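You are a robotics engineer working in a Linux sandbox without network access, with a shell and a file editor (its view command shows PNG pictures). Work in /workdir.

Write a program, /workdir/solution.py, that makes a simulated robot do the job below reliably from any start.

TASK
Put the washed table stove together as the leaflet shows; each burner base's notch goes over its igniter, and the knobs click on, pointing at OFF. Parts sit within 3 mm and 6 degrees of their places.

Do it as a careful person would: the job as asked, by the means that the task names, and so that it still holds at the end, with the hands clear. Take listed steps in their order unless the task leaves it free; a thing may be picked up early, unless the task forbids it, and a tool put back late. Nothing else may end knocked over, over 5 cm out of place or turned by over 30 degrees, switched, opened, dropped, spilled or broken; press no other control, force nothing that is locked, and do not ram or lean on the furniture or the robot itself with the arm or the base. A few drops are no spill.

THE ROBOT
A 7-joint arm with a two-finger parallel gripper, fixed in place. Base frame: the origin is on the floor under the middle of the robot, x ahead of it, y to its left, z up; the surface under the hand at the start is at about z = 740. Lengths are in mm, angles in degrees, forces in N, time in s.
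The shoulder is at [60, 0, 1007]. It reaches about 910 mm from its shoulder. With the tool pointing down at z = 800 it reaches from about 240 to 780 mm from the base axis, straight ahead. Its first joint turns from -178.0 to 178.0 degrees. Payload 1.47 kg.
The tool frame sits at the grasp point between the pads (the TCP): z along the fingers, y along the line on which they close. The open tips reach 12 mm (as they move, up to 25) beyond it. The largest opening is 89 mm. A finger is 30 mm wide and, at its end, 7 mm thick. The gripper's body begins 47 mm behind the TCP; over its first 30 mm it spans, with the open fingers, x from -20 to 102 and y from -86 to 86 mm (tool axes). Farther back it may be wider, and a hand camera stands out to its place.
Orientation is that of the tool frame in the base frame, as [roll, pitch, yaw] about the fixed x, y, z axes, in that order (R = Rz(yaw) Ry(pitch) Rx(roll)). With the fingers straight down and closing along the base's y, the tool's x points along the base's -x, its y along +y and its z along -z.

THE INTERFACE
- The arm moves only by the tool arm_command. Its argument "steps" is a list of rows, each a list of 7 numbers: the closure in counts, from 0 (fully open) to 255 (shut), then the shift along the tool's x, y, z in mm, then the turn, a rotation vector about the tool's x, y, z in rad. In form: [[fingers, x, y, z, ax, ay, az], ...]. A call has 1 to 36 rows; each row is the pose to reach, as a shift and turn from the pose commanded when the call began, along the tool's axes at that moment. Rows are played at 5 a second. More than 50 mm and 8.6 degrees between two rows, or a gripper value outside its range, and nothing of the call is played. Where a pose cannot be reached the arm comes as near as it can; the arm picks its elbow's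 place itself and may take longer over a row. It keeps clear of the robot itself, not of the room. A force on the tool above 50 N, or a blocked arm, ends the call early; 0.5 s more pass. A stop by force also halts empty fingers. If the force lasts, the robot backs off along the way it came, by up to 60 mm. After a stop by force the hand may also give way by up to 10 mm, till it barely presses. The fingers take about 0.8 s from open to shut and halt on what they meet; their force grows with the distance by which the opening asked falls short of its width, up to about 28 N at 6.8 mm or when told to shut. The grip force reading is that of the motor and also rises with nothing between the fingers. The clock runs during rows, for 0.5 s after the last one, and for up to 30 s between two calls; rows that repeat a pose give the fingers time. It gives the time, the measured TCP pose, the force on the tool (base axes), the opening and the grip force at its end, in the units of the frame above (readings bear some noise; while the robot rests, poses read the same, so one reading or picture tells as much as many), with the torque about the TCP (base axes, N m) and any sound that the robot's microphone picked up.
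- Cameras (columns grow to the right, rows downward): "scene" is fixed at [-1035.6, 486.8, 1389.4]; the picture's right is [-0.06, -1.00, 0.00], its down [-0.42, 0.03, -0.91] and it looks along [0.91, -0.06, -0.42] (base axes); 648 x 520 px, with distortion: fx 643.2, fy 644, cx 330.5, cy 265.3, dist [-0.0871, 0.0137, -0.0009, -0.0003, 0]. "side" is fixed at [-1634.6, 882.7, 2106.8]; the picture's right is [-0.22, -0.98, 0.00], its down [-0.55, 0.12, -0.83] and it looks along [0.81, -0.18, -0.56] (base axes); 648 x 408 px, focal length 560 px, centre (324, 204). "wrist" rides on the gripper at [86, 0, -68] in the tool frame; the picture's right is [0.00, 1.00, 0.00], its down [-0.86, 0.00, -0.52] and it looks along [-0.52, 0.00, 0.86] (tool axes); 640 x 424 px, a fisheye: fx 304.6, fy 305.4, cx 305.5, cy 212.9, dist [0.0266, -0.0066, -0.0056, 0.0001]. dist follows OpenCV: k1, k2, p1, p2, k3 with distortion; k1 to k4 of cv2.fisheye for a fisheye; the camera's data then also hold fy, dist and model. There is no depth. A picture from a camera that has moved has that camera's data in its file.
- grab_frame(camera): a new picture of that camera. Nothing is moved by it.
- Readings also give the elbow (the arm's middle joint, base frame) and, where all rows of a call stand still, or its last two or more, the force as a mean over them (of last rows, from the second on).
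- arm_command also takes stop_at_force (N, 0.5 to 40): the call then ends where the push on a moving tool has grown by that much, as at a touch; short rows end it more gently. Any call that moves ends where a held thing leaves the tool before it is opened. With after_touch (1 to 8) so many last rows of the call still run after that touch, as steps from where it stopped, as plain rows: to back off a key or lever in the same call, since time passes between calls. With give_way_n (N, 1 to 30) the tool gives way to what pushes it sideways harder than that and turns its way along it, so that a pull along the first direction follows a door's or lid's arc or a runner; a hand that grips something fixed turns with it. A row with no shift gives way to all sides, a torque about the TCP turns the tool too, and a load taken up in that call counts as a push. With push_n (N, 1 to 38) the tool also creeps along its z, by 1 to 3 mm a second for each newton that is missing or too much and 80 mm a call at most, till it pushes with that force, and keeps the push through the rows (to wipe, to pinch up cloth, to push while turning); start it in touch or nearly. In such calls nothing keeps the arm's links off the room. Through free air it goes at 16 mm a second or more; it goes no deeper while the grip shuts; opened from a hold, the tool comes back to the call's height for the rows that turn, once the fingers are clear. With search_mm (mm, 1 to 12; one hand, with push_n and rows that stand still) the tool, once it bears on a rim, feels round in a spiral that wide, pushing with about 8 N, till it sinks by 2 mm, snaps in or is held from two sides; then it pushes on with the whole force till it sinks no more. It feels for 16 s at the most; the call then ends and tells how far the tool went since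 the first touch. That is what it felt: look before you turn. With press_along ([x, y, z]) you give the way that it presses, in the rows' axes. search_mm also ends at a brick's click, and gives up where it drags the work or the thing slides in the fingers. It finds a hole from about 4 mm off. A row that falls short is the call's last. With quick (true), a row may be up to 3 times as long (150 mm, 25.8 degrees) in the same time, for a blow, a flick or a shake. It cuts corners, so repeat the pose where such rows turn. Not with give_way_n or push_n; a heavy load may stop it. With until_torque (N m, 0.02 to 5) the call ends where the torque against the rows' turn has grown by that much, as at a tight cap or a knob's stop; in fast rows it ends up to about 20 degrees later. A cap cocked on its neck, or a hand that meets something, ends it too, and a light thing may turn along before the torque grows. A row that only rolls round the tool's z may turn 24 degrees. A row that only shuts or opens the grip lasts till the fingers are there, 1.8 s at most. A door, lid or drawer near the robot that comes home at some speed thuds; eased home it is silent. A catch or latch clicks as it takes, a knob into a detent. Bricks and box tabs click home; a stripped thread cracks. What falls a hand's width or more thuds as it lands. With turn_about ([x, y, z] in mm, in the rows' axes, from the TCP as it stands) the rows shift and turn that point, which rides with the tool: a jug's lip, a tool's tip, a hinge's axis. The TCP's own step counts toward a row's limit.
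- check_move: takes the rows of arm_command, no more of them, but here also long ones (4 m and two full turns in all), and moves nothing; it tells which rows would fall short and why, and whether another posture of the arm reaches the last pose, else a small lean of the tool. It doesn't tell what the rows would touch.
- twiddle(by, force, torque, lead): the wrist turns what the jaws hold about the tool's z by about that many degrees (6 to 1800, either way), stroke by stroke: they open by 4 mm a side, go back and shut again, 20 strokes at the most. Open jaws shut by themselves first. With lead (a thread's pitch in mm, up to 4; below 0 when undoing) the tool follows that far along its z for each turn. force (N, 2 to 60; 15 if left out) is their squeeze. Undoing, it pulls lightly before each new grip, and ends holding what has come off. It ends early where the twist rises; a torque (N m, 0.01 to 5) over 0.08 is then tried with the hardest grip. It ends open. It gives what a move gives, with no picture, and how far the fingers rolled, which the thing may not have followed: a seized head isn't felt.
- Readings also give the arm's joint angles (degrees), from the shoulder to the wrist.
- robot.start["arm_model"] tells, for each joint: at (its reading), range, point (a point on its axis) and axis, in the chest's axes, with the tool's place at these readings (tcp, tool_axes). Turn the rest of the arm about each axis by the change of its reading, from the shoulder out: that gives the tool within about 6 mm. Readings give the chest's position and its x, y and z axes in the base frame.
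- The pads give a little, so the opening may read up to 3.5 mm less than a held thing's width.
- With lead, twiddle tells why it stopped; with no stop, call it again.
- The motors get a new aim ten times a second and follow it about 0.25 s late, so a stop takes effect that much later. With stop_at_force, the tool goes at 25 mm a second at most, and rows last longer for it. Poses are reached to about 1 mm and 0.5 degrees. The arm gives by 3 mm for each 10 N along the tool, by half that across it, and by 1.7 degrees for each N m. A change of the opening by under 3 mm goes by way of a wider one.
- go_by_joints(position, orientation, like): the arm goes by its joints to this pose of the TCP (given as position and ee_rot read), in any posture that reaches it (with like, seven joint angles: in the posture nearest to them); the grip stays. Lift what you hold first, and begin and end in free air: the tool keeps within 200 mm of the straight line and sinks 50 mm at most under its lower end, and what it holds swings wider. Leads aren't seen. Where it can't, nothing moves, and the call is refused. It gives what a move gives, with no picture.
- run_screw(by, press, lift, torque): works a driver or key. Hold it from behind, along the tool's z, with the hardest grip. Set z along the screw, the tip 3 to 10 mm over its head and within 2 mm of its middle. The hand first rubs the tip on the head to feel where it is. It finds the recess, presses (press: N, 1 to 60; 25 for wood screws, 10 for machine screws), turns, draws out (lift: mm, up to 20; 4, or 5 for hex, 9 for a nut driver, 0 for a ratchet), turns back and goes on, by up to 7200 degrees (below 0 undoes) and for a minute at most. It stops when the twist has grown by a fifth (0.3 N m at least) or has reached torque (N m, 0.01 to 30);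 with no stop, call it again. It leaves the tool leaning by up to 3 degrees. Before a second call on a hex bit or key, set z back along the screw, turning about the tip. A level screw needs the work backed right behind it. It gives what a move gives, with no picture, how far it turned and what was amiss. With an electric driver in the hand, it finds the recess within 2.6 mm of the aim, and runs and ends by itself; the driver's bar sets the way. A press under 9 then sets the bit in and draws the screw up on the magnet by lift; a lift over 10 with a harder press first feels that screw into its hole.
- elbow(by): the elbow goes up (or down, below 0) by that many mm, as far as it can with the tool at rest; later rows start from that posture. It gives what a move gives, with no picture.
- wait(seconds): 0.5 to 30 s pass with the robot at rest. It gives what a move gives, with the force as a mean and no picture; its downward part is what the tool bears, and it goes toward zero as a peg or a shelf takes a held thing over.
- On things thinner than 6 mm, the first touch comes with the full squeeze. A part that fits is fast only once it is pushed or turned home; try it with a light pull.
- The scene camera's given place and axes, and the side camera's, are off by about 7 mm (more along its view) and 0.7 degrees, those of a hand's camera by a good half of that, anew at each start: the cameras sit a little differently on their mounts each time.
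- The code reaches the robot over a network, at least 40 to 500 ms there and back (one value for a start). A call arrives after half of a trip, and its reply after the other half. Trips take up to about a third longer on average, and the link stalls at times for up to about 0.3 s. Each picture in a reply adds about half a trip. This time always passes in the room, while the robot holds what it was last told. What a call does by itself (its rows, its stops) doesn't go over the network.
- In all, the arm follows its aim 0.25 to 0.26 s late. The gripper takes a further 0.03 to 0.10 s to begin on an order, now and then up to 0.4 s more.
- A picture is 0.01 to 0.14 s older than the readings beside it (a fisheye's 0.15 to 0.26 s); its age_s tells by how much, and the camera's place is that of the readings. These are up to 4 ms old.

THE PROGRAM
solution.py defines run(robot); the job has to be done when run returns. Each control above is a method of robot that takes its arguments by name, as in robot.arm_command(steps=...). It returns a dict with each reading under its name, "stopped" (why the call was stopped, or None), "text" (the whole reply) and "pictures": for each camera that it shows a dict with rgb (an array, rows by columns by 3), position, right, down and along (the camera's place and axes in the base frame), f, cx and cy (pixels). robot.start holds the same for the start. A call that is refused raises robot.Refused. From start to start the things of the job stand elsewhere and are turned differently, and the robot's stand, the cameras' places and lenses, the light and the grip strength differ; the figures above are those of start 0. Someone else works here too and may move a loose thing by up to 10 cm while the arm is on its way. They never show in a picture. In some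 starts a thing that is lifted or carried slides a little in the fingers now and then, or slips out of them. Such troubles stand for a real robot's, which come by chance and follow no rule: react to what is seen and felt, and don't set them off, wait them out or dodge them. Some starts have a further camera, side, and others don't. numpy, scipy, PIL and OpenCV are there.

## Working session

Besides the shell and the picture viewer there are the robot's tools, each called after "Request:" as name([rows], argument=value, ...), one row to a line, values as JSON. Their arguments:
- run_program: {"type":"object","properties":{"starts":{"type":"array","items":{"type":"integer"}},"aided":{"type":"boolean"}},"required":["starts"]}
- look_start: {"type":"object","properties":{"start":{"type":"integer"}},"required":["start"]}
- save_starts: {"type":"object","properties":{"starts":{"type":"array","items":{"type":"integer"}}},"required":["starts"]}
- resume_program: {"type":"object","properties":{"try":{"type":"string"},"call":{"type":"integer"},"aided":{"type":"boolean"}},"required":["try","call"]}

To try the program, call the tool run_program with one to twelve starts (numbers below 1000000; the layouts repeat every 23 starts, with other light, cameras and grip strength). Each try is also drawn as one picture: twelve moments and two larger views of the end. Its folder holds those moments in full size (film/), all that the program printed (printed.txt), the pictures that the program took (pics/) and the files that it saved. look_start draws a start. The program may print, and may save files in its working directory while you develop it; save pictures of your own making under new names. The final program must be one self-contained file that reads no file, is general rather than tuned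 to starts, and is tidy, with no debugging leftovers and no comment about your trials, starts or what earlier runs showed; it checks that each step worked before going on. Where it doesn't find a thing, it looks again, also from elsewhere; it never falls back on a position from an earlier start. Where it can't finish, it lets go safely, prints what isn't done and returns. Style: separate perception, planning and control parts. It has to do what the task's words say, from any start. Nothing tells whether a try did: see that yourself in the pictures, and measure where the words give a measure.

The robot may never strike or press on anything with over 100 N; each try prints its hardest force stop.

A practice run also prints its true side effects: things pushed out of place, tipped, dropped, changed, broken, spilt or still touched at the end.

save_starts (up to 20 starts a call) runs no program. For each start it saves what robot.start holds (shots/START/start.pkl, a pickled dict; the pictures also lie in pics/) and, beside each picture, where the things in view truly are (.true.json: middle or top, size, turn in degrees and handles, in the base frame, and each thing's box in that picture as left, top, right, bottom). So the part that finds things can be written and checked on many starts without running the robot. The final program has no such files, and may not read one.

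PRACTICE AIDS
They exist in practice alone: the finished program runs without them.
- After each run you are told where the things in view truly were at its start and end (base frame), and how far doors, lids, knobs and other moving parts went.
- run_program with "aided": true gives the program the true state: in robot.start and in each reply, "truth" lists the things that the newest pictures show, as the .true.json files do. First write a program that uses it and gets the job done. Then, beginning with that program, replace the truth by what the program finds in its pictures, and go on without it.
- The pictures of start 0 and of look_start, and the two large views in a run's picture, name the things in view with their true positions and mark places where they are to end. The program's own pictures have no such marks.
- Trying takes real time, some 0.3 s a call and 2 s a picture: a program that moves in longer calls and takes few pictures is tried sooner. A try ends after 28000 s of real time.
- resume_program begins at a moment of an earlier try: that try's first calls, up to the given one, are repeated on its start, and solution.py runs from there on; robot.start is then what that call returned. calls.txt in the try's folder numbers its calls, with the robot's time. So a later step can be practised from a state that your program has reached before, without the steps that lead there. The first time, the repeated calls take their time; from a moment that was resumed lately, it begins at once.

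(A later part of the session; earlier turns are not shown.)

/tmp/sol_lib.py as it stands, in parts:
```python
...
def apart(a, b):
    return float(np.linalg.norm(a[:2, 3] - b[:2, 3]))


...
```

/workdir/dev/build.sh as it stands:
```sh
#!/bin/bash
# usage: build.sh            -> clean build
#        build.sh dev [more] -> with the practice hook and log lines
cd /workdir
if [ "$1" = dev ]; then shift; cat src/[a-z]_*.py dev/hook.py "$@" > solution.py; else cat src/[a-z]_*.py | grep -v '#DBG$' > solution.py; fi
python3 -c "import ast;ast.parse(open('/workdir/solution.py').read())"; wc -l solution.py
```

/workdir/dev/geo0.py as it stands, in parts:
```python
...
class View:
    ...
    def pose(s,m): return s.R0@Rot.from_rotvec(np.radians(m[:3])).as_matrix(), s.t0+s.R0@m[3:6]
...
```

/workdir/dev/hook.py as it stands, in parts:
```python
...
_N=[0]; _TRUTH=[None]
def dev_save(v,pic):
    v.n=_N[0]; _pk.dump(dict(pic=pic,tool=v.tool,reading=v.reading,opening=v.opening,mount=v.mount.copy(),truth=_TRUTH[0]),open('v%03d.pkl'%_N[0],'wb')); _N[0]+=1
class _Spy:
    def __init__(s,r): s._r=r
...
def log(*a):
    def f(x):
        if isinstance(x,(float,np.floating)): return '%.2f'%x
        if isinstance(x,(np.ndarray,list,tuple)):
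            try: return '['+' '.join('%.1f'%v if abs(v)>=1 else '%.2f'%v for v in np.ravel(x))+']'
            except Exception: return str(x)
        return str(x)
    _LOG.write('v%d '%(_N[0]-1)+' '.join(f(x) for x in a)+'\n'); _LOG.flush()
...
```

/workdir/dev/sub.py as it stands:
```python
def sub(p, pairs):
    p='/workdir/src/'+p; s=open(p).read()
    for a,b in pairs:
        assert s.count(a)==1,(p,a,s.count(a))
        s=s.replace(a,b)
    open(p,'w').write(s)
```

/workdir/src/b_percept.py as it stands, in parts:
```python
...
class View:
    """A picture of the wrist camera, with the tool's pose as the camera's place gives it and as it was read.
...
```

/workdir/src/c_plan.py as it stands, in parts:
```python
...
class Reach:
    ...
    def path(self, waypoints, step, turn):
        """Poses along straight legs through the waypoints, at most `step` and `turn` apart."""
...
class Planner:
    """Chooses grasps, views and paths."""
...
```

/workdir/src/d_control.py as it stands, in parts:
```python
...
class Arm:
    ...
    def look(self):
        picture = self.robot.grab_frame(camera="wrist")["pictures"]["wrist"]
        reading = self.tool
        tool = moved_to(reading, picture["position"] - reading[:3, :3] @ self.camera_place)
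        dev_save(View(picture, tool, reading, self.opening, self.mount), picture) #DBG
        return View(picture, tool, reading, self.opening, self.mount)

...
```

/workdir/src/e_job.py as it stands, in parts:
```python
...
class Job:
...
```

View /workdir/runs/026_start125/film.png

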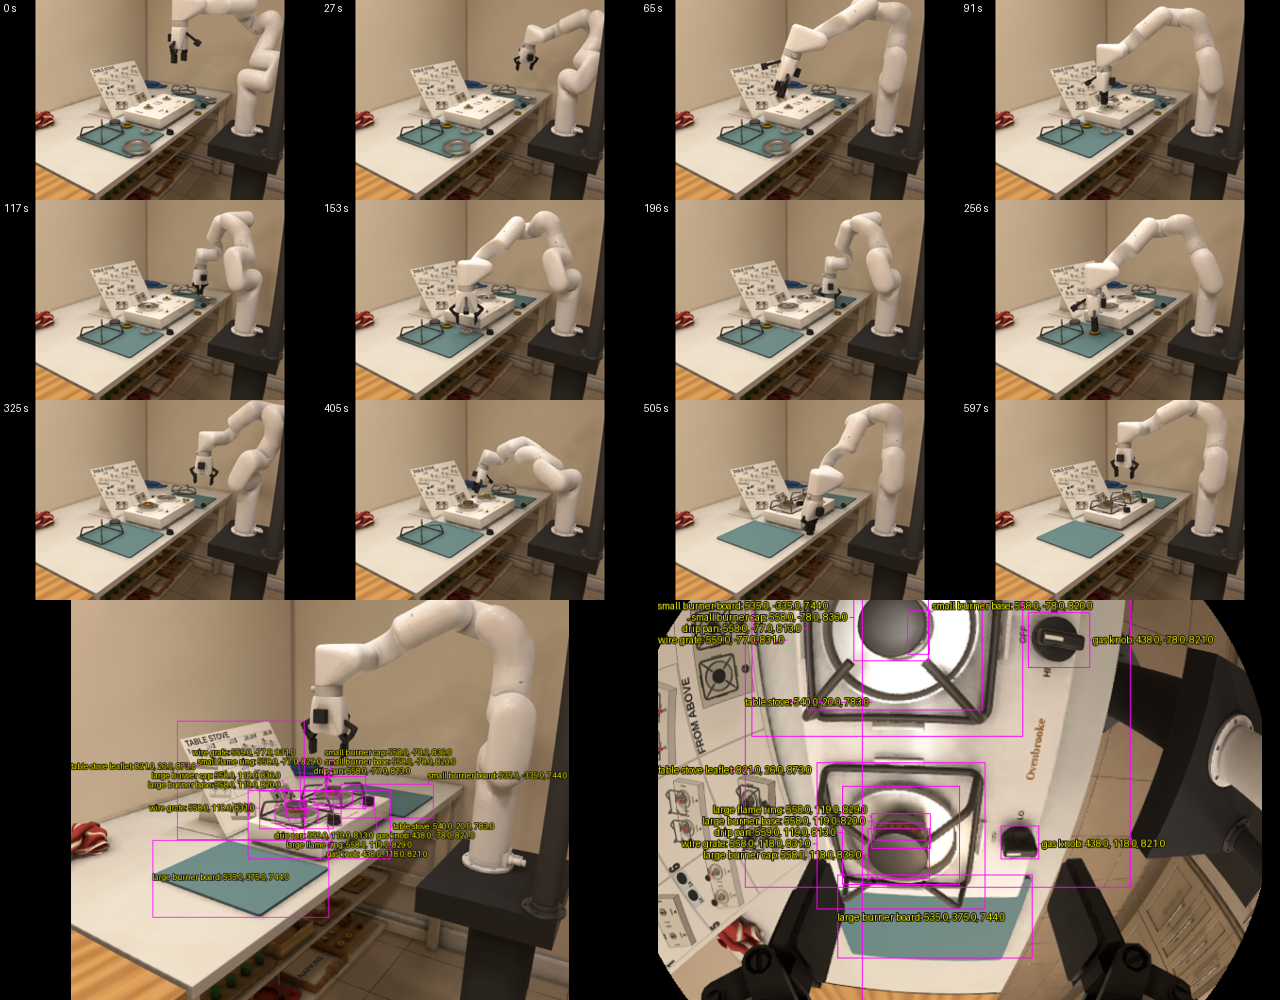

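Request:
run_program(starts=[127,128,129,130,131,132,133,134,135,136,137])

```text
start 127: the program ran to its end; ended at 515 s after 278 calls; force stops 0; side effects: none; picture: runs/027_start127/film.png
truly, at the start (base frame, mm): table stove middle [346.0, 383.0, 783.0], turned -44.0 degrees; drip pan middle [-5.0, 593.0, 755.0], turned 82.0 degrees; large burner base middle [121.0, 537.0, 756.0], turned -47.0 degrees; large flame ring middle [209.0, 604.0, 754.0], turned -45.0 degrees; large burner cap middle [269.0, 663.0, 755.0], turned -45.0 degrees; wire grate middle [135.0, 729.0, 773.0], turned -45.0 degrees; drip pan middle [615.0, 1.0, 755.0], turned -82.0 degrees; small burner base middle [520.0, 101.0, 756.0], turned -17.0 degrees; small flame ring middle [595.0, 240.0, 754.0], turned 167.0 degrees; small burner cap middle [635.0, 297.0, 755.0], turned -45.0 degrees; wire grate middle [756.0, 163.0, 772.0], turned -66.0 degrees; gas knob middle [93.0, 465.0, 760.0], turned 139.0 degrees; gas knob middle [428.0, 104.0, 760.0], turned 169.0 degrees; small burner board middle [615.0, 141.0, 744.0], turned -45.0 degrees
truly, at the end (base frame, mm): table stove middle [346.0, 383.0, 783.0], turned -44.0 degrees; drip pan middle [288.0, 465.0, 813.0], turned 58.0 degrees; large burner base middle [288.0, 464.0, 820.0], turned -44.0 degrees; large flame ring middle [288.0, 465.0, 829.0], turned -104.0 degrees; large burner cap middle [288.0, 465.0, 836.0], turned -44.0 degrees; wire grate middle [288.0, 464.0, 831.0], turned -44.0 degrees; drip pan middle [429.0, 328.0, 813.0], turned -53.0 degrees; small burner base middle [429.0, 328.0, 820.0], turned -44.0 degrees; small flame ring middle [429.0, 328.0, 829.0], turned -177.0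 degrees; small burner cap middle [429.0, 328.0, 836.0], turned -29.0 degrees; wire grate middle [428.0, 328.0, 831.0], turned -44.0 degrees; gas knob middle [205.0, 378.0, 821.0], turned -44.0 degrees; gas knob middle [346.0, 242.0, 821.0], turned -44.0 degrees; table stove leaflet middle [617.0, 589.0, 873.0], turned -39.0 degrees; large burner board middle [113.0, 643.0, 744.0], turned -45.0 degrees; small burner board middle [615.0, 141.0, 744.0], turned -45.0 degrees
The stove is put together.

start 128: the program ran to its end; ended at 536 s after 273 calls; force stops 0; side effects: none; picture: runs/027_start128/film.png
truly, at the start (base frame, mm): table stove middle [539.0, 120.0, 783.0], turned -90.0 degrees; drip pan middle [441.0, 515.0, 755.0], turned -90.0 degrees; large burner base middle [490.0, 379.0, 756.0], turned -115.0 degrees; large flame ring middle [575.0, 379.0, 754.0], turned -90.0 degrees; large burner cap middle [659.0, 379.0, 755.0], turned -90.0 degrees; wire grate middle [611.0, 520.0, 773.0], turned -90.0 degrees; drip pan middle [522.0, -353.0, 755.0], turned 86.0 degrees; small burner base middle [522.0, -146.0, 756.0], turned -19.0 degrees; small flame ring middle [408.0, -172.0, 754.0], turned -174.0 degrees; small burner cap middle [659.0, -139.0, 755.0], turned -90.0 degrees; wire grate middle [702.0, -278.0, 772.0], turned 65.0 degrees; gas knob middle [354.0, 374.0, 752.0], turned -154.0 degrees; gas knob middle [372.0, -31.0, 752.0], turned -170.0 degrees
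truly, at the end (base frame, mm): table stove middle [539.0, 120.0, 783.0], turned -90.0 degrees; drip pan middle [559.0, 218.0, 813.0], turned -119.0 degrees; large burner base middle [558.0, 219.0, 820.0], turned -90.0 degrees; large flame ring middle [558.0, 218.0, 829.0], turned -136.0 degrees; large burner cap middle [558.0, 218.0, 836.0], turned -91.0 degrees; wire grate middle [558.0, 218.0, 831.0], turned -90.0 degrees; drip pan middle [559.0, 22.0, 813.0], turned 132.0 degrees; small burner base middle [558.0, 23.0, 820.0], turned -90.0 degrees; small flame ring middle [559.0, 23.0, 829.0], turned -143.0 degrees; small burner cap middle [558.0, 23.0, 836.0], turned -44.0 degrees; wire grate middle [558.0, 23.0, 831.0], turned 90.0 degrees; gas knob middle [438.0, 218.0, 821.0], turned -90.0 degrees; gas knob middle [438.0, 22.0, 821.0], turned -91.0 degrees; table stove leaflet middle [848.0, 99.0, 873.0], turned -81.0 degrees; large burner board middle [535.0, 475.0, 744.0], turned -90.0 degrees; small burner board middle [535.0, -235.0, 744.0], turned -90.0 degrees
The stove is put together.

start 129: the program ran to its end; ended at 483 s after 274 calls; force stops 0; side effects: none; picture: runs/027_start129/film.png
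truly, at the start (base frame, mm): table stove middle [438.0, 396.0, 783.0], turned -45.0 degrees; drip pan middle [43.0, 599.0, 755.0], turned 127.0 degrees; large burner base middle [220.0, 544.0, 756.0], turned -70.0 degrees; large flame ring middle [280.0, 604.0, 754.0], turned -45.0 degrees; large burner cap middle [339.0, 663.0, 755.0], turned -45.0 degrees; wire grate middle [206.0, 729.0, 773.0], turned -45.0 degrees; drip pan middle [639.0, 31.0, 755.0], turned -39.0 degrees; small burner base middle [608.0, 177.0, 756.0], turned -17.0 degrees; small flame ring middle [557.0, 114.0, 754.0], turned 3.0 degrees; small burner cap middle [721.0, 201.0, 755.0], turned -6.0 degrees; wire grate middle [856.0, 157.0, 771.0], turned 137.0 degrees; gas knob middle [136.0, 472.0, 760.0], turned 42.0 degrees; gas knob middle [397.0, 199.0, 752.0], turned 149.0 degrees
truly, at the end (base frame, mm): table stove middle [438.0, 396.0, 783.0], turned -45.0 degrees; drip pan middle [381.0, 478.0, 813.0], turned 82.0 degrees; large burner base middle [382.0, 478.0, 820.0], turned -46.0 degrees; large flame ring middle [383.0, 478.0, 829.0], turned -108.0 degrees; large burner cap middle [382.0, 478.0, 836.0], turned -75.0 degrees; wire grate middle [382.0, 479.0, 831.0], turned -45.0 degrees; drip pan middle [521.0, 339.0, 813.0], turned -9.0 degrees; small burner base middle [521.0, 339.0, 820.0], turned -46.0 degrees; small flame ring middle [521.0, 338.0, 829.0], turned 33.0 degrees; small burner cap middle [520.0, 339.0, 836.0], turned 23.0 degrees; wire grate middle [521.0, 339.0, 831.0], turned 135.0 degrees; gas knob middle [297.0, 393.0, 821.0], turned -46.0 degrees; gas knob middle [436.0, 255.0, 821.0], turned -45.0 degrees; table stove leaflet middle [634.0, 587.0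, 873.0], turned -46.0 degrees; large burner board middle [184.0, 643.0, 744.0], turned -45.0 degrees; small burner board middle [710.0, 146.0, 744.0], turned -42.0 degrees
The stove is put together.

start 130: the program ran to its end; ended at 544 s after 298 calls; force stops 0; side effects: none; picture: runs/027_start130/film.png
truly, at the start (base frame, mm): table stove middle [439.0, 20.0, 783.0], turned -90.0 degrees; drip pan middle [295.0, 473.0, 755.0], turned 106.0 degrees; large burner base middle [390.0, 279.0, 756.0], turned -115.0 degrees; large flame ring middle [475.0, 279.0, 754.0], turned -90.0 degrees; large burner cap middle [559.0, 279.0, 755.0], turned -90.0 degrees; wire grate middle [511.0, 420.0, 773.0], turned -90.0 degrees; drip pan middle [340.0, -477.0, 754.0], turned -164.0 degrees; small burner base middle [361.0, -356.0, 756.0], turned 4.0 degrees; small flame ring middle [475.0, -239.0, 754.0], turned -90.0 degrees; small burner cap middle [649.0, -290.0, 747.0], turned 49.0 degrees; wire grate middle [541.0, -462.0, 771.0], turned 14.0 degrees; gas knob middle [264.0, 253.0, 757.0], turned -74.0 degrees; gas knob middle [280.0, -221.0, 760.0], turned -37.0 degrees; table stove leaflet middle [737.0, -16.0, 873.0], turned -97.0 degrees; large burner board middle [435.0, 375.0, 744.0], turned -90.0 degrees
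truly, at the end (base frame, mm): table stove middle [440.0, 20.0, 783.0], turned -90.0 degrees; drip pan middle [457.0, 118.0, 813.0], turned 61.0 degrees; large burner base middle [457.0, 118.0, 820.0], turned -90.0 degrees; large flame ring middle [457.0, 119.0, 829.0], turned -151.0 degrees; large burner cap middle [458.0, 119.0, 836.0], turned -104.0 degrees; wire grate middle [458.0, 119.0, 831.0], turned -90.0 degrees; drip pan middle [458.0, -77.0, 813.0], turned -115.0 degrees; small burner base middle [458.0, -78.0, 820.0], turned -90.0 degrees; small flame ring middle [458.0, -78.0, 829.0], turned -45.0 degrees; small burner cap middle [458.0, -78.0, 836.0], turned 79.0 degrees; wire grate middle [458.0, -78.0, 831.0], turned 0.0 degrees; gas knob middle [338.0, 118.0, 821.0], turned -90.0 degrees; gas knob middle [338.0, -78.0, 821.0], turned -90.0 degrees; table stove leaflet middle [742.0, -11.0, 873.0], turned -97.0 degrees; large burner board middle [435.0, 375.0, 744.0], turned -90.0 degrees; small burner board middle [435.0, -335.0, 744.0], turned -90.0 degrees
Trouble with the right small burner cap: the fingers met something.
The stove is put together.

start 131: the program ran to its end; ended at 510 s after 278 calls; force stops 0; side effects: none; picture: runs/027_start131/film.png
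truly, at the start (base frame, mm): table stove middle [297.0, 396.0, 783.0], turned -45.0 degrees; drip pan middle [-52.0, 605.0, 755.0], turned -45.0 degrees; large burner base middle [99.0, 548.0, 756.0], turned 45.0 degrees; large flame ring middle [139.0, 604.0, 754.0], turned -45.0 degrees; large burner cap middle [198.0, 663.0, 755.0], turned -45.0 degrees; wire grate middle [64.0, 729.0, 773.0], turned -45.0 degrees; drip pan middle [558.0, -2.0, 755.0], turned -167.0 degrees; small burner base middle [445.0, 177.0, 756.0], turned -20.0 degrees; small flame ring middle [505.0, 238.0, 754.0], turned -45.0 degrees; small burner cap middle [564.0, 297.0, 755.0], turned -45.0 degrees; wire grate middle [696.0, 234.0, 772.0], turned 155.0 degrees; gas knob middle [-4.0, 511.0, 760.0], turned 105.0 degrees; gas knob middle [479.0, 118.0, 760.0], turned -140.0 degrees; large burner board middle [42.0, 643.0, 744.0], turned -45.0 degrees
truly, at the end (base frame, mm): table stove middle [297.0, 396.0, 783.0], turned -45.0 degrees; drip pan middle [241.0, 478.0, 813.0], turned -76.0 degrees; large burner base middle [240.0, 478.0, 820.0], turned -45.0 degrees; large flame ring middle [240.0, 479.0, 829.0], turned -91.0 degrees; large burner cap middle [240.0, 478.0, 836.0], turned -60.0 degrees; wire grate middle [240.0, 477.0, 831.0], turned -45.0 degrees; drip pan middle [379.0, 340.0, 813.0], turned -123.0 degrees; small burner base middle [379.0, 339.0, 820.0], turned -45.0 degrees; small flame ring middle [379.0, 339.0, 829.0], turned 15.0 degrees; small burner cap middle [379.0, 339.0, 836.0], turned -15.0 degrees; wire grate middle [379.0, 338.0, 831.0], turned -135.0 degrees; gas knob middle [156.0, 393.0, 821.0], turned -45.0 degrees; gas knob middle [294.0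, 255.0, 821.0], turned -45.0 degrees; table stove leaflet middle [549.0, 565.0, 873.0], turned -37.0 degrees; small burner board middle [544.0, 141.0, 744.0], turned -45.0 degrees; large burner board middle [42.0, 643.0, 744.0], turned -45.0 degrees
The stove is put together.

start 132: the program ran to its end; ended at 562 s after 282 calls; force stops 0; side effects: none; picture: runs/027_start132/film.png
truly, at the start (base frame, mm): table stove middle [332.0, 431.0, 783.0], turned -45.0 degrees; drip pan middle [-45.0, 697.0, 755.0], turned -136.0 degrees; large burner base middle [61.0, 571.0, 756.0], turned -116.0 degrees; large flame ring middle [150.0, 621.0, 754.0], turned 128.0 degrees; large burner cap middle [233.0, 699.0, 755.0], turned -45.0 degrees; wire grate middle [100.0, 764.0, 773.0], turned -45.0 degrees; drip pan middle [517.0, 38.0, 755.0], turned 174.0 degrees; small burner base middle [463.0, 187.0, 756.0], turned -180.0 degrees; small flame ring middle [514.0, 271.0, 754.0], turned 39.0 degrees; small burner cap middle [597.0, 326.0, 755.0], turned -46.0 degrees; wire grate middle [704.0, 200.0, 773.0], turned 27.0 degrees; gas knob middle [7.0, 486.0, 752.0], turned -24.0 degrees; gas knob middle [379.0, 124.0, 757.0], turned 109.0 degrees; small burner board middle [575.0, 170.0, 744.0], turned -46.0 degrees
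truly, at the end (base frame, mm): table stove middle [332.0, 431.0, 783.0], turned -45.0 degrees; drip pan middle [277.0, 513.0, 813.0], turned -166.0 degrees; large burner base middle [276.0, 513.0, 820.0], turned -42.0 degrees; large flame ring middle [276.0, 514.0, 829.0], turned 80.0 degrees; large burner cap middle [275.0, 514.0, 836.0], turned -60.0 degrees; wire grate middle [276.0, 513.0, 831.0], turned -45.0 degrees; drip pan middle [414.0, 374.0, 813.0], turned -141.0 degrees; small burner base middle [414.0, 374.0, 820.0], turned -45.0 degrees; small flame ring middle [414.0, 375.0, 829.0], turned 126.0 degrees; small burner cap middle [415.0, 375.0, 836.0], turned -15.0 degrees; wire grate middle [414.0, 374.0, 831.0], turned 135.0 degrees; gas knob middle [191.0, 429.0, 821.0], turned -45.0 degrees; gas knob middle [329.0, 290.0, 821.0], turned -48.0 degrees; table stove leaflet middle [550.0, 660.0, 873.0], turned -40.0 degrees; large burner board middle [78.0, 679.0, 744.0], turned -45.0 degrees; small burner board middle [575.0, 170.0, 744.0], turned -46.0 degrees
The stove is put together.

start 133: the program ran to its end; ended at 610 s after 300 calls; force stops 0; side effects: none; picture: runs/027_start133/film.png
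truly, at the start (base frame, mm): table stove middle [261.0, 431.0, 783.0], turned -45.0 degrees; drip pan middle [-110.0, 610.0, 755.0], turned -123.0 degrees; large burner base middle [43.0, 579.0, 756.0], turned -70.0 degrees; large flame ring middle [103.0, 639.0, 754.0], turned -45.0 degrees; large burner cap middle [163.0, 699.0, 755.0], turned -45.0 degrees; wire grate middle [29.0, 764.0, 773.0], turned -45.0 degrees; drip pan middle [468.0, 44.0, 755.0], turned 115.0 degrees; small burner base middle [417.0, 174.0, 756.0], turned 49.0 degrees; small flame ring middle [184.0, 248.0, 746.0], turned 34.0 degrees; small burner cap middle [529.0, 332.0, 755.0], turned -45.0 degrees; wire grate middle [691.0, 181.0, 770.0], turned 146.0 degrees; gas knob middle [-34.0, 476.0, 757.0], turned -111.0 degrees; gas knob middle [289.0, 168.0, 752.0], turned 65.0 degrees; large burner board middle [7.0, 679.0, 744.0], turned -45.0 degrees
truly, at the end (base frame, mm): table stove middle [261.0, 431.0, 783.0], turned -45.0 degrees; drip pan middle [206.0, 513.0, 813.0], turned -157.0 degrees; large burner base middle [205.0, 514.0, 820.0], turned -44.0 degrees; large flame ring middle [204.0, 514.0, 829.0], turned -106.0 degrees; large burner cap middle [204.0, 513.0, 836.0], turned -45.0 degrees; wire grate middle [205.0, 514.0, 831.0], turned -136.0 degrees; drip pan middle [344.0, 376.0, 813.0], turned 160.0 degrees; small burner base middle [343.0, 375.0, 820.0], turned -45.0 degrees; small flame ring middle [344.0, 376.0, 829.0], turned -116.0 degrees; small burner cap middle [343.0, 376.0, 836.0], turned -15.0 degrees; wire grate middle [343.0, 376.0, 831.0], turned -135.0 degrees; gas knob middle [120.0, 429.0, 821.0], turned -45.0 degrees; gas knob middle [259.0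, 290.0, 821.0], turned -45.0 degrees; table stove leaflet middle [464.0, 639.0, 873.0], turned -46.0 degrees; large burner board middle [7.0, 679.0, 744.0], turned -45.0 degrees; small burner board middle [509.0, 177.0, 744.0], turned -45.0 degrees
Trouble with the left large flame ring: the arm was stopped in row 3: the held thing left the tool; the commanded pose is now the measured one.
The stove is put together.

start 134: the program ran to its end; ended at 1205 s after 412 calls; force stops 0; side effects: none; picture: runs/027_start134/film.png
truly, at the start (base frame, mm): table stove middle [297.0, 396.0, 783.0], turned -45.0 degrees; drip pan middle [-93.0, 650.0, 755.0], turned -4.0 degrees; large burner base middle [89.0, 557.0, 756.0], turned -70.0 degrees; large flame ring middle [149.0, 617.0, 754.0], turned -45.0 degrees; large burner cap middle [209.0, 677.0, 755.0], turned -45.0 degrees; wire grate middle [75.0, 742.0, 773.0], turned -45.0 degrees; drip pan middle [513.0, 18.0, 755.0], turned -77.0 degrees; small burner base middle [438.0, 185.0, 756.0], turned -156.0 degrees; small flame ring middle [642.0, 364.0, 746.0], turned 31.0 degrees; small burner cap middle [564.0, 297.0, 755.0], turned -45.0 degrees; wire grate middle [717.0, 178.0, 770.0], turned 10.0 degrees; gas knob middle [-16.0, 449.0, 752.0], turned -65.0 degrees; gas knob middle [393.0, 82.0, 760.0], turned 83.0 degrees; small burner board middle [544.0, 141.0, 744.0], turned -45.0 degrees
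truly, at the end (base frame, mm): table stove middle [297.0, 396.0, 783.0], turned -45.0 degrees; drip pan middle [241.0, 478.0, 813.0], turned -34.0 degrees; large burner base middle [240.0, 477.0, 820.0], turned -45.0 degrees; large flame ring middle [149.0, 617.0, 754.0], turned -45.0 degrees; large burner cap middle [209.0, 677.0, 755.0], turned -45.0 degrees; wire grate middle [75.0, 743.0, 773.0], turned -45.0 degrees; drip pan middle [379.0, 340.0, 813.0], turned -32.0 degrees; small burner base middle [438.0, 185.0, 756.0], turned -156.0 degrees; small flame ring middle [642.0, 364.0, 746.0], turned 31.0 degrees; small burner cap middle [564.0, 297.0, 755.0], turned -45.0 degrees; wire grate middle [717.0, 178.0, 770.0], turned 10.0 degrees; gas knob middle [-16.0, 449.0, 752.0], turned -65.0 degrees; gas knob middle [393.0, 82.0, 760.0], turned 83.0 degrees; table stove leaflet middle [513.0, 614.0, 873.0], turned -40.0 degrees; small burner board middle [544.0, 141.0, 744.0], turned -45.0 degrees; large burner board middle [53.0, 657.0, 744.0], turned -45.0 degrees
Trouble with the left large burner base: the fingers did not close on it.
Trouble with the left large burner base: the arm was stopped in row 8: the held thing left the tool; the commanded pose is now the measured one.
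Trouble with the right small burner base: no grasp is in reach and clear.
Trouble with the right small burner base: no grasp is in reach and clear.
Trouble with the right small burner base: it is no longer where it was.
Trouble with the right small burner base: it is no longer where it was.
Trouble with the right small burner base: it is no longer where it was.
Trouble with the right small burner base: no grasp is in reach and clear.
Trouble with the right small burner base: no grasp is in reach and clear.
Trouble with the right small burner base: it is no longer where it was.
Trouble with the right small burner base: it is no longer where it was.
Trouble with the right small burner base: no grasp is in reach and clear.
Giving up: the right small burner base could not be put in place.
Not done: the right small burner base, the left large flame ring, the right small flame ring, the left large burner cap, the right small burner cap, the left wire grate, the right wire grate, the left gas knob, the right gas knob.

start 135: the program ran to its end; ended at 518 s after 281 calls; force stops 0; side effects: none; picture: runs/027_start135/film.png
truly, at the start (base frame, mm): table stove middle [403.0, 360.0, 783.0], turned -45.0 degrees; drip pan middle [14.0, 553.0, 755.0], turned 49.0 degrees; large burner base middle [175.0, 521.0, 756.0], turned -146.0 degrees; large flame ring middle [245.0, 569.0, 754.0], turned -45.0 degrees; large burner cap middle [304.0, 628.0, 755.0], turned -45.0 degrees; wire grate middle [170.0, 694.0, 773.0], turned -45.0 degrees; drip pan middle [692.0, -40.0, 754.0], turned 156.0 degrees; small burner base middle [466.0, 61.0, 756.0], turned -103.0 degrees; small flame ring middle [535.0, -36.0, 754.0], turned -20.0 degrees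; small burner cap middle [753.0, 338.0, 747.0], turned 175.0 degrees; wire grate middle [782.0, 181.0, 772.0], turned 138.0 degrees; gas knob middle [141.0, 388.0, 752.0], turned -156.0 degrees; gas knob middle [381.0, 120.0, 752.0], turned 54.0 degrees; large burner board middle [148.0, 608.0, 744.0], turned -45.0 degrees; table stove leaflet middle [593.0, 554.0, 873.0], turned -46.0 degrees
truly, at the end (base frame, mm): table stove middle [403.0, 360.0, 783.0], turned -45.0 degrees; drip pan middle [346.0, 443.0, 813.0], turned 19.0 degrees; large burner base middle [347.0, 442.0, 820.0], turned -45.0 degrees; large flame ring middle [346.0, 443.0, 829.0], turned -105.0 degrees; large burner cap middle [347.0, 443.0, 836.0], turned -60.0 degrees; wire grate middle [347.0, 443.0, 831.0], turned -45.0 degrees; drip pan middle [485.0, 305.0, 813.0], turned -159.0 degrees; small burner base middle [485.0, 304.0, 820.0], turned -45.0 degrees; small flame ring middle [486.0, 305.0, 829.0], turned 14.0 degrees; small burner cap middle [485.0, 305.0, 836.0], turned 145.0 degrees; wire grate middle [485.0, 304.0, 831.0], turned 135.0 degrees; gas knob middle [262.0, 358.0, 821.0], turned -44.0 degrees; gas knob middle [400.0, 219.0, 821.0], turned -46.0 degrees; table stove leaflet middle [593.0, 554.0, 873.0], turned -46.0 degrees; small burner board middle [630.0, 93.0, 744.0], turned -45.0 degrees; large burner board middle [148.0, 608.0, 744.0], turned -45.0 degrees
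The stove is put together.

start 136: the program ran to its end; ended at 585 s after 298 calls; force stops 0; side effects: none; picture: runs/027_start136/film.png
truly, at the start (base frame, mm): table stove middle [342.0, 444.0, 783.0], turned -43.0 degrees; drip pan middle [-23.0, 706.0, 755.0], turned -58.0 degrees; large burner base middle [128.0, 601.0, 756.0], turned 143.0 degrees; large flame ring middle [209.0, 675.0, 754.0], turned -45.0 degrees; large burner cap middle [269.0, 734.0, 755.0], turned -45.0 degrees; wire grate middle [135.0, 800.0, 773.0], turned -45.0 degrees; drip pan middle [629.0, 182.0, 755.0], turned 33.0 degrees; small burner base middle [515.0, 248.0, 756.0], turned -20.0 degrees; small flame ring middle [564.0, 51.0, 754.0], turned 96.0 degrees; small burner cap middle [615.0, 362.0, 755.0], turned 161.0 degrees; wire grate middle [755.0, 313.0, 772.0], turned -140.0 degrees; gas knob middle [63.0, 513.0, 756.0], turned -4.0 degrees; gas knob middle [477.0, 139.0, 760.0], turned 6.0 degrees; large burner board middle [113.0, 714.0, 744.0], turned -45.0 degrees
truly, at the end (base frame, mm): table stove middle [342.0, 444.0, 783.0], turned -43.0 degrees; drip pan middle [282.0, 524.0, 813.0], turned -85.0 degrees; large burner base middle [282.0, 523.0, 820.0], turned -43.0 degrees; large flame ring middle [282.0, 523.0, 829.0], turned -88.0 degrees; large burner cap middle [282.0, 523.0, 836.0], turned -43.0 degrees; wire grate middle [282.0, 524.0, 831.0], turned -43.0 degrees; drip pan middle [427.0, 391.0, 813.0], turned 64.0 degrees; small burner base middle [426.0, 391.0, 820.0], turned -43.0 degrees; small flame ring middle [427.0, 391.0, 829.0], turned 129.0 degrees; small burner cap middle [427.0, 390.0, 836.0], turned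 -166.0 degrees; wire grate middle [426.0, 391.0, 831.0], turned -133.0 degrees; gas knob middle [201.0, 435.0, 821.0], turned -43.0 degrees; gas knob middle [345.0, 303.0, 821.0], turned -42.0 degrees; table stove leaflet middle [578.0, 670.0, 873.0], turned -45.0 degrees; large burner board middle [113.0, 714.0, 744.0], turned -45.0 degrees; small burner board middle [615.0, 212.0, 744.0], turned -45.0 degrees
Trouble with the left large burner base: the arm was stopped in row 4: the held thing left the tool; the commanded pose is now the measured one.
The stove is put together.

start 137: the program ran to its end; ended at 586 s after 299 calls; force stops 0; side effects: none; picture: runs/027_start137/film.png
truly, at the start (base frame, mm): table stove middle [261.0, 431.0, 783.0], turned -45.0 degrees; drip pan middle [-155.0, 695.0, 755.0], turned 34.0 degrees; large burner base middle [5.0, 543.0, 756.0], turned -122.0 degrees; large flame ring middle [103.0, 639.0, 754.0], turned -45.0 degrees; large burner cap middle [163.0, 699.0, 755.0], turned -45.0 degrees; wire grate middle [29.0, 764.0, 773.0], turned -45.0 degrees; drip pan middle [470.0, 19.0, 755.0], turned -7.0 degrees; small burner base middle [376.0, 188.0, 756.0], turned 94.0 degrees; small flame ring middle [505.0, 301.0, 754.0], turned 179.0 degrees; small burner cap middle [575.0, 352.0, 751.0], turned -168.0 degrees; wire grate middle [657.0, 199.0, 772.0], turned -5.0 degrees; gas knob middle [-33.0, 472.0, 757.0], turned 59.0 degrees; gas knob middle [258.0, 174.0, 752.0], turned 11.0 degrees; small burner board middle [509.0, 177.0, 744.0], turned -45.0 degrees
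truly, at the end (base frame, mm): table stove middle [261.0, 431.0, 783.0], turned -45.0 degrees; drip pan middle [204.0, 514.0, 813.0], turned 19.0 degrees; large burner base middle [204.0, 513.0, 820.0], turned -45.0 degrees; large flame ring middle [204.0, 514.0, 829.0], turned -76.0 degrees; large burner cap middle [205.0, 513.0, 836.0], turned -74.0 degrees; wire grate middle [343.0, 374.0, 831.0], turned -45.0 degrees; drip pan middle [343.0, 374.0, 813.0], turned 38.0 degrees; small burner base middle [343.0, 375.0, 820.0], turned -45.0 degrees; small flame ring middle [343.0, 376.0, 829.0], turned -120.0 degrees; small burner cap middle [343.0, 375.0, 836.0], turned -166.0 degrees; wire grate middle [206.0, 513.0, 831.0], turned 45.0 degrees; gas knob middle [259.0, 290.0, 821.0], turned -45.0 degrees; gas knob middle [120.0, 429.0, 821.0], turned -46.0 degrees; table stove leaflet middle [463.0, 636.0, 873.0], turned -40.0 degrees; large burner board middle [7.0, 679.0, 744.0], turned -45.0 degrees; small burner board middle [509.0, 177.0, 744.0], turned -45.0 degrees
Trouble with the left large burner cap: the fingers did not close on it.
The stove is put together.
```

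```bash
cd /workdir; cp solution.py dev/solution_v1.py; dev/build.sh dev; cat dev/show.py; cat dev/lib.py | head -30
```

```text
2060 solution.py
# show.py RUN n1 n2 ... : whole views; with -f : last fit on each view as overlay
from lib import *
a=sys.argv[1:]; f='-f' in a; a=[x for x in a if x!='-f']; run=glob.glob('/workdir/runs/'+a[0]+'*')[0]; ims=[]
F=pickle.load(open(run+'/fits.pkl','rb')) if f else []
for n in map(int,a[1:]):
    v=loadv(run,n); c=[x for x in F if n in x[2]]
    if f and c: ims.append(overlay(v,KN[c[-1][1]],c[-1][4]))
    else:
        im=v.image.astype(np.uint8).copy(); cv2.putText(im,str(n),(4,16),0,0.55,(255,0,255),2); ims.append(cv2.resize(im,(420,278),interpolation=cv2.INTER_AREA) if f else im)
tile(ims,min(len(ims),3 if f else 2),'/workdir/pics/show.png')
import sys,os; sys.path.insert(0,'/workdir'); os.environ['OMP_NUM_THREADS']='1'
import glob,pickle,time,importlib.util
_src=''.join(l for f in sorted(glob.glob('/workdir/src/[a-z]_*.py')) for l in open(f) if not l.rstrip().endswith('#DBG'))
open('/tmp/sol_lib.py','w').write(_src) if not os.path.exists('/tmp/sol_lib.py') or open('/tmp/sol_lib.py').read()!=_src else None
sys.path.insert(0,'/tmp')
from sol_lib import *
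np.set_printoptions(suppress=True,linewidth=200,precision=2)
def loadv(run,n,mount=None):
    d=pickle.load(open(f'{run}/v{n:03d}.pkl','rb')); v=View(d['pic'],d['tool'],d.get('reading'),d['opening'],d['mount'] if mount is None else mount); v.truth=d['truth']; v.n=n; v.extra=d; return v
def loadrun(run):
    c=pickle.load(open(run+'/cal.pkl','rb')); V=[loadv(run,n,c['mount']) for n in c['n']]
    T={}
    for v in V:
        for t in v.truth or []: T[(t['name'],tuple(t['centre']))]=t
    return c['stove'],V,list(T.values())
def tile(ims,cols,out):
    h=max(i.shape[0] for i in ims); w=max(i.shape[1] for i in ims)
    ims=[np.pad(np.clip(i,0,255).astype(np.uint8),((0,h-i.shape[0]),(0,w-i.shape[1]),(0,0))) for i in ims]
    while len(ims)%cols: ims.append(ims[0]*0)
    cv2.imwrite(out,np.vstack([np.hstack(ims[i:i+cols]) for i in range(0,len(ims),cols)])[...,::-1])
KN={k.name:k for k in KINDS}
def overlay(v,kind,pose,size=420,margin=1.25,dots=True):
    S=placed(outline_of(kind)(apply(inverse(pose),v.eye)),pose); px=v.project(S[:,:3])
    c=(px.min(0)+px.max(0))/2; h=max((px.max(0)-px.min(0)).max()/2*margin,30); k=size/2/h
    M=np.array([[k,0,size/2-k*c[0]],[0,k,size/2-k*c[1]]]); im=cv2.warpAffine(v.image,M,(size,size),flags=cv2.INTER_CUBIC).clip(0,255).astype(np.uint8)
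    off,_,seen,found=match_edges(v,S,1.5)
    if dots:
      for p,s,f,o in zip(px@M[:,:2].T+M[:,2],seen,found,off):
        cv2.circle(im,tuple(np.round(p*16).astype(int)),20,(0,0,255) if not s else (0,255,0) if f and abs(o)<1 else (255,0,0),-1,cv2.LINE_AA,4)
    cv2.putText(im,str(v.n),(4,16),0,0.55,(255,0,255),2); return im
```

Request:
run_program(starts=[134,137,130], aided=true)

```text
start 134: the program crashed; ended at 82 s after 29 calls; force stops 0; side effects: none; picture: runs/028_start134/film.png
truly, at the start (base frame, mm): table stove middle [297.0, 396.0, 783.0], turned -45.0 degrees; drip pan middle [-93.0, 650.0, 755.0], turned -4.0 degrees; large burner base middle [89.0, 557.0, 756.0], turned -70.0 degrees; large flame ring middle [149.0, 617.0, 754.0], turned -45.0 degrees; large burner cap middle [209.0, 677.0, 755.0], turned -45.0 degrees; wire grate middle [75.0, 742.0, 773.0], turned -45.0 degrees; drip pan middle [513.0, 18.0, 755.0], turned -77.0 degrees; small burner base middle [438.0, 185.0, 756.0], turned -156.0 degrees; small flame ring middle [642.0, 364.0, 746.0], turned 31.0 degrees; small burner cap middle [564.0, 297.0, 755.0], turned -45.0 degrees; wire grate middle [717.0, 178.0, 770.0], turned 10.0 degrees; gas knob middle [-16.0, 449.0, 752.0], turned -65.0 degrees; gas knob middle [393.0, 82.0, 760.0], turned 83.0 degrees; small burner board middle [544.0, 141.0, 744.0], turned -45.0 degrees
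truly, at the end (base frame, mm): table stove middle [297.0, 396.0, 783.0], turned -45.0 degrees; drip pan middle [-93.0, 650.0, 755.0], turned -4.0 degrees; large burner base middle [89.0, 557.0, 756.0], turned -70.0 degrees; large flame ring middle [149.0, 617.0, 754.0], turned -45.0 degrees; large burner cap middle [209.0, 677.0, 755.0], turned -45.0 degrees; wire grate middle [75.0, 742.0, 773.0], turned -45.0 degrees; drip pan middle [513.0, 18.0, 755.0], turned -77.0 degrees; small burner base middle [438.0, 185.0, 756.0], turned -156.0 degrees; small flame ring middle [642.0, 364.0, 746.0], turned 31.0 degrees; small burner cap middle [564.0, 297.0, 755.0], turned -45.0 degrees; wire grate middle [717.0, 178.0, 770.0], turned 10.0 degrees; gas knob middle [-16.0, 449.0, 752.0], turned -65.0 degrees; gas knob middle [393.0, 82.0, 760.0], turned 83.0 degrees; large burner board middle [53.0, 657.0, 744.0], turned -45.0 degrees
Traceback (most recent call last):
  File "solution.py", line 1994, in run
    job.assemble()
    ~~~~~~~~~~~~^^
  File "solution.py", line 1980, in assemble
    self.put(*step)
    ~~~~~~~~^^^^^^^
  File "solution.py", line 1953, in put
    part, view = self.locate(kind, side)
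                 ~~~~~~~~~~~^^^^^^^^^^^^
  File "solution.py", line 1718, in locate
    view = self.confirm(part, seat)
  File "solution.py", line 1684, in confirm
    seen = refit(part, view, scene.white) if view else None
           ~~~~~^^^^^^^^^^^^^^^^^^^^^^^^^
  File "solution.py", line 908, in refit
    fit = fit_part(part.kind, part.pose, [view], loose_spread(part.kind))
  File "solution.py", line 2048, in g
    _FITS.append((name,a[0].name,[v.n for v in vs],a[1] if name=='fit_part' else a[2],r.pose)); _pk.dump(_FITS,open('fits.pkl','wb'))
                                  ^^^
AttributeError: 'View' object has no attribute 'n'

start 137: the program crashed; ended at 74 s after 27 calls; force stops 0; side effects: none; picture: runs/028_start137/film.png
truly, at the start (base frame, mm): table stove middle [261.0, 431.0, 783.0], turned -45.0 degrees; drip pan middle [-155.0, 695.0, 755.0], turned 34.0 degrees; large burner base middle [5.0, 543.0, 756.0], turned -122.0 degrees; large flame ring middle [103.0, 639.0, 754.0], turned -45.0 degrees; large burner cap middle [163.0, 699.0, 755.0], turned -45.0 degrees; wire grate middle [29.0, 764.0, 773.0], turned -45.0 degrees; drip pan middle [470.0, 19.0, 755.0], turned -7.0 degrees; small burner base middle [376.0, 188.0, 756.0], turned 94.0 degrees; small flame ring middle [505.0, 301.0, 754.0], turned 179.0 degrees; small burner cap middle [575.0, 352.0, 751.0], turned -168.0 degrees; wire grate middle [657.0, 199.0, 772.0], turned -5.0 degrees; gas knob middle [-33.0, 472.0, 757.0], turned 59.0 degrees; gas knob middle [258.0, 174.0, 752.0], turned 11.0 degrees; small burner board middle [509.0, 177.0, 744.0], turned -45.0 degrees
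truly, at the end (base frame, mm): table stove middle [261.0, 431.0, 783.0], turned -45.0 degrees; drip pan middle [-155.0, 695.0, 755.0], turned 34.0 degrees; large burner base middle [5.0, 543.0, 756.0], turned -122.0 degrees; large flame ring middle [103.0, 639.0, 754.0], turned -45.0 degrees; large burner cap middle [163.0, 699.0, 755.0], turned -45.0 degrees; wire grate middle [29.0, 764.0, 773.0], turned -45.0 degrees; drip pan middle [470.0, 19.0, 755.0], turned -7.0 degrees; small burner base middle [376.0, 188.0, 756.0], turned 94.0 degrees; small burner cap middle [575.0, 352.0, 751.0], turned -168.0 degrees; wire grate middle [657.0, 199.0, 772.0], turned -5.0 degrees; gas knob middle [-33.0, 472.0, 757.0], turned 59.0 degrees; gas knob middle [258.0, 174.0, 752.0], turned 11.0 degrees; large burner board middle [7.0, 679.0, 744.0], turned -45.0 degrees
Traceback (most recent call last):
  File "solution.py", line 1994, in run
    job.assemble()
    ~~~~~~~~~~~~^^
  File "solution.py", line 1980, in assemble
    self.put(*step)
    ~~~~~~~~^^^^^^^
  File "solution.py", line 1953, in put
    part, view = self.locate(kind, side)
                 ~~~~~~~~~~~^^^^^^^^^^^^
  File "solution.py", line 1718, in locate
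    view = self.confirm(part, seat)
  File "solution.py", line 1684, in confirm
    seen = refit(part, view, scene.white) if view else None
           ~~~~~^^^^^^^^^^^^^^^^^^^^^^^^^
  File "solution.py", line 908, in refit
    fit = fit_part(part.kind, part.pose, [view], loose_spread(part.kind))
  File "solution.py", line 2048, in g
    _FITS.append((name,a[0].name,[v.n for v in vs],a[1] if name=='fit_part' else a[2],r.pose)); _pk.dump(_FITS,open('fits.pkl','wb'))
                                  ^^^
AttributeError: 'View' object has no attribute 'n'

start 130: the program crashed; ended at 74 s after 27 calls; force stops 0; side effects: none; picture: runs/028_start130/film.png
truly, at the start (base frame, mm): table stove middle [439.0, 20.0, 783.0], turned -90.0 degrees; drip pan middle [295.0, 473.0, 755.0], turned 106.0 degrees; large burner base middle [390.0, 279.0, 756.0], turned -115.0 degrees; large flame ring middle [475.0, 279.0, 754.0], turned -90.0 degrees; large burner cap middle [559.0, 279.0, 755.0], turned -90.0 degrees; wire grate middle [511.0, 420.0, 773.0], turned -90.0 degrees; drip pan middle [340.0, -477.0, 754.0], turned -164.0 degrees; small burner base middle [361.0, -356.0, 756.0], turned 4.0 degrees; small flame ring middle [475.0, -239.0, 754.0], turned -90.0 degrees; small burner cap middle [649.0, -290.0, 747.0], turned 49.0 degrees; wire grate middle [541.0, -462.0, 771.0], turned 14.0 degrees; gas knob middle [264.0, 253.0, 757.0], turned -74.0 degrees; gas knob middle [280.0, -221.0, 760.0], turned -37.0 degrees; table stove leaflet middle [737.0, -16.0, 873.0], turned -97.0 degrees; large burner board middle [435.0, 375.0, 744.0], turned -90.0 degrees
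truly, at the end (base frame, mm): table stove middle [439.0, 20.0, 783.0], turned -90.0 degrees; drip pan middle [295.0, 473.0, 755.0], turned 106.0 degrees; large burner base middle [390.0, 279.0, 756.0], turned -115.0 degrees; large flame ring middle [475.0, 279.0, 754.0], turned -90.0 degrees; large burner cap middle [559.0, 279.0, 755.0], turned -90.0 degrees; wire grate middle [511.0, 420.0, 773.0], turned -90.0 degrees; drip pan middle [340.0, -477.0, 754.0], turned -164.0 degrees; small burner base middle [361.0, -356.0, 756.0], turned 4.0 degrees; small flame ring middle [475.0, -239.0, 754.0], turned -90.0 degrees; small burner cap middle [649.0, -290.0, 747.0], turned 49.0 degrees; wire grate middle [541.0, -462.0, 771.0], turned 14.0 degrees; gas knob middle [264.0, 253.0, 757.0], turned -74.0 degrees; gas knob middle [280.0, -221.0, 760.0], turned -37.0 degrees; large burner board middle [435.0, 375.0, 744.0], turned -90.0 degrees
Traceback (most recent call last):
  File "solution.py", line 1994, in run
    job.assemble()
    ~~~~~~~~~~~~^^
  File "solution.py", line 1980, in assemble
    self.put(*step)
    ~~~~~~~~^^^^^^^
  File "solution.py", line 1953, in put
    part, view = self.locate(kind, side)
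                 ~~~~~~~~~~~^^^^^^^^^^^^
  File "solution.py", line 1718, in locate
    view = self.confirm(part, seat)
  File "solution.py", line 1684, in confirm
    seen = refit(part, view, scene.white) if view else None
           ~~~~~^^^^^^^^^^^^^^^^^^^^^^^^^
  File "solution.py", line 908, in refit
    fit = fit_part(part.kind, part.pose, [view], loose_spread(part.kind))
  File "solution.py", line 2048, in g
    _FITS.append((name,a[0].name,[v.n for v in vs],a[1] if name=='fit_part' else a[2],r.pose)); _pk.dump(_FITS,open('fits.pkl','wb'))
                                  ^^^
AttributeError: 'View' object has no attribute 'n'
```

```bash
cd /workdir; python3 - <<'EOF'
import sys; sys.path.insert(0,'/workdir/dev')
from sub import sub
sub('d_control.py',[("""        dev_save(View(picture, tool, reading, self.opening, self.mount), picture) #DBG
""","""        return dev_save(View(picture, tool, reading, self.opening, self.mount), picture) #DBG
""")])
s=open('dev/hook.py').read()
s=s.replace("open('v%03d.pkl'%_N[0],'wb')); _N[0]+=1\n","open('v%03d.pkl'%_N[0],'wb')); _N[0]+=1; return v\n")
s+='''
_ograsp=Planner.grasp
_G=[0]
def _dgrasp(self,part,seat):
    r=_ograsp(self,part,seat)
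    if r is None:
        sc=self.scene
        _pk.dump(dict(stove=sc.stove,boards=sc.boards,parts=[(p.kind.name,p.pose,p.support,p.side,p is part) for p in sc.parts],seat=seat,tried=self.tried),open('nograsp%03d.pkl'%(_N[0]-1),'wb'))
        log(' NOGRASP',part.kind.name,part.pose[:3,3],[(p.kind.name,np.round(p.pose[:3,3]).tolist(),round(float(p.support),2)) for p in sc.loose if p is not part and apart(p.pose,part.pose)<130].__repr__())
    return r
Planner.grasp=_dgrasp
_olocate=Job.locate
def _dlocate(self,kind,side):
    log(' known',[(np.round(p.pose[:3,3]).tolist(),round(float(p.support),2)) for p in self.scene.loose if p.kind is kind].__repr__())
    return _olocate(self,kind,side)
Job.locate=_dlocate
'''
open('dev/hook.py','w').write(s)
EOF
dev/build.sh dev
```

```text
2076 solution.py
```

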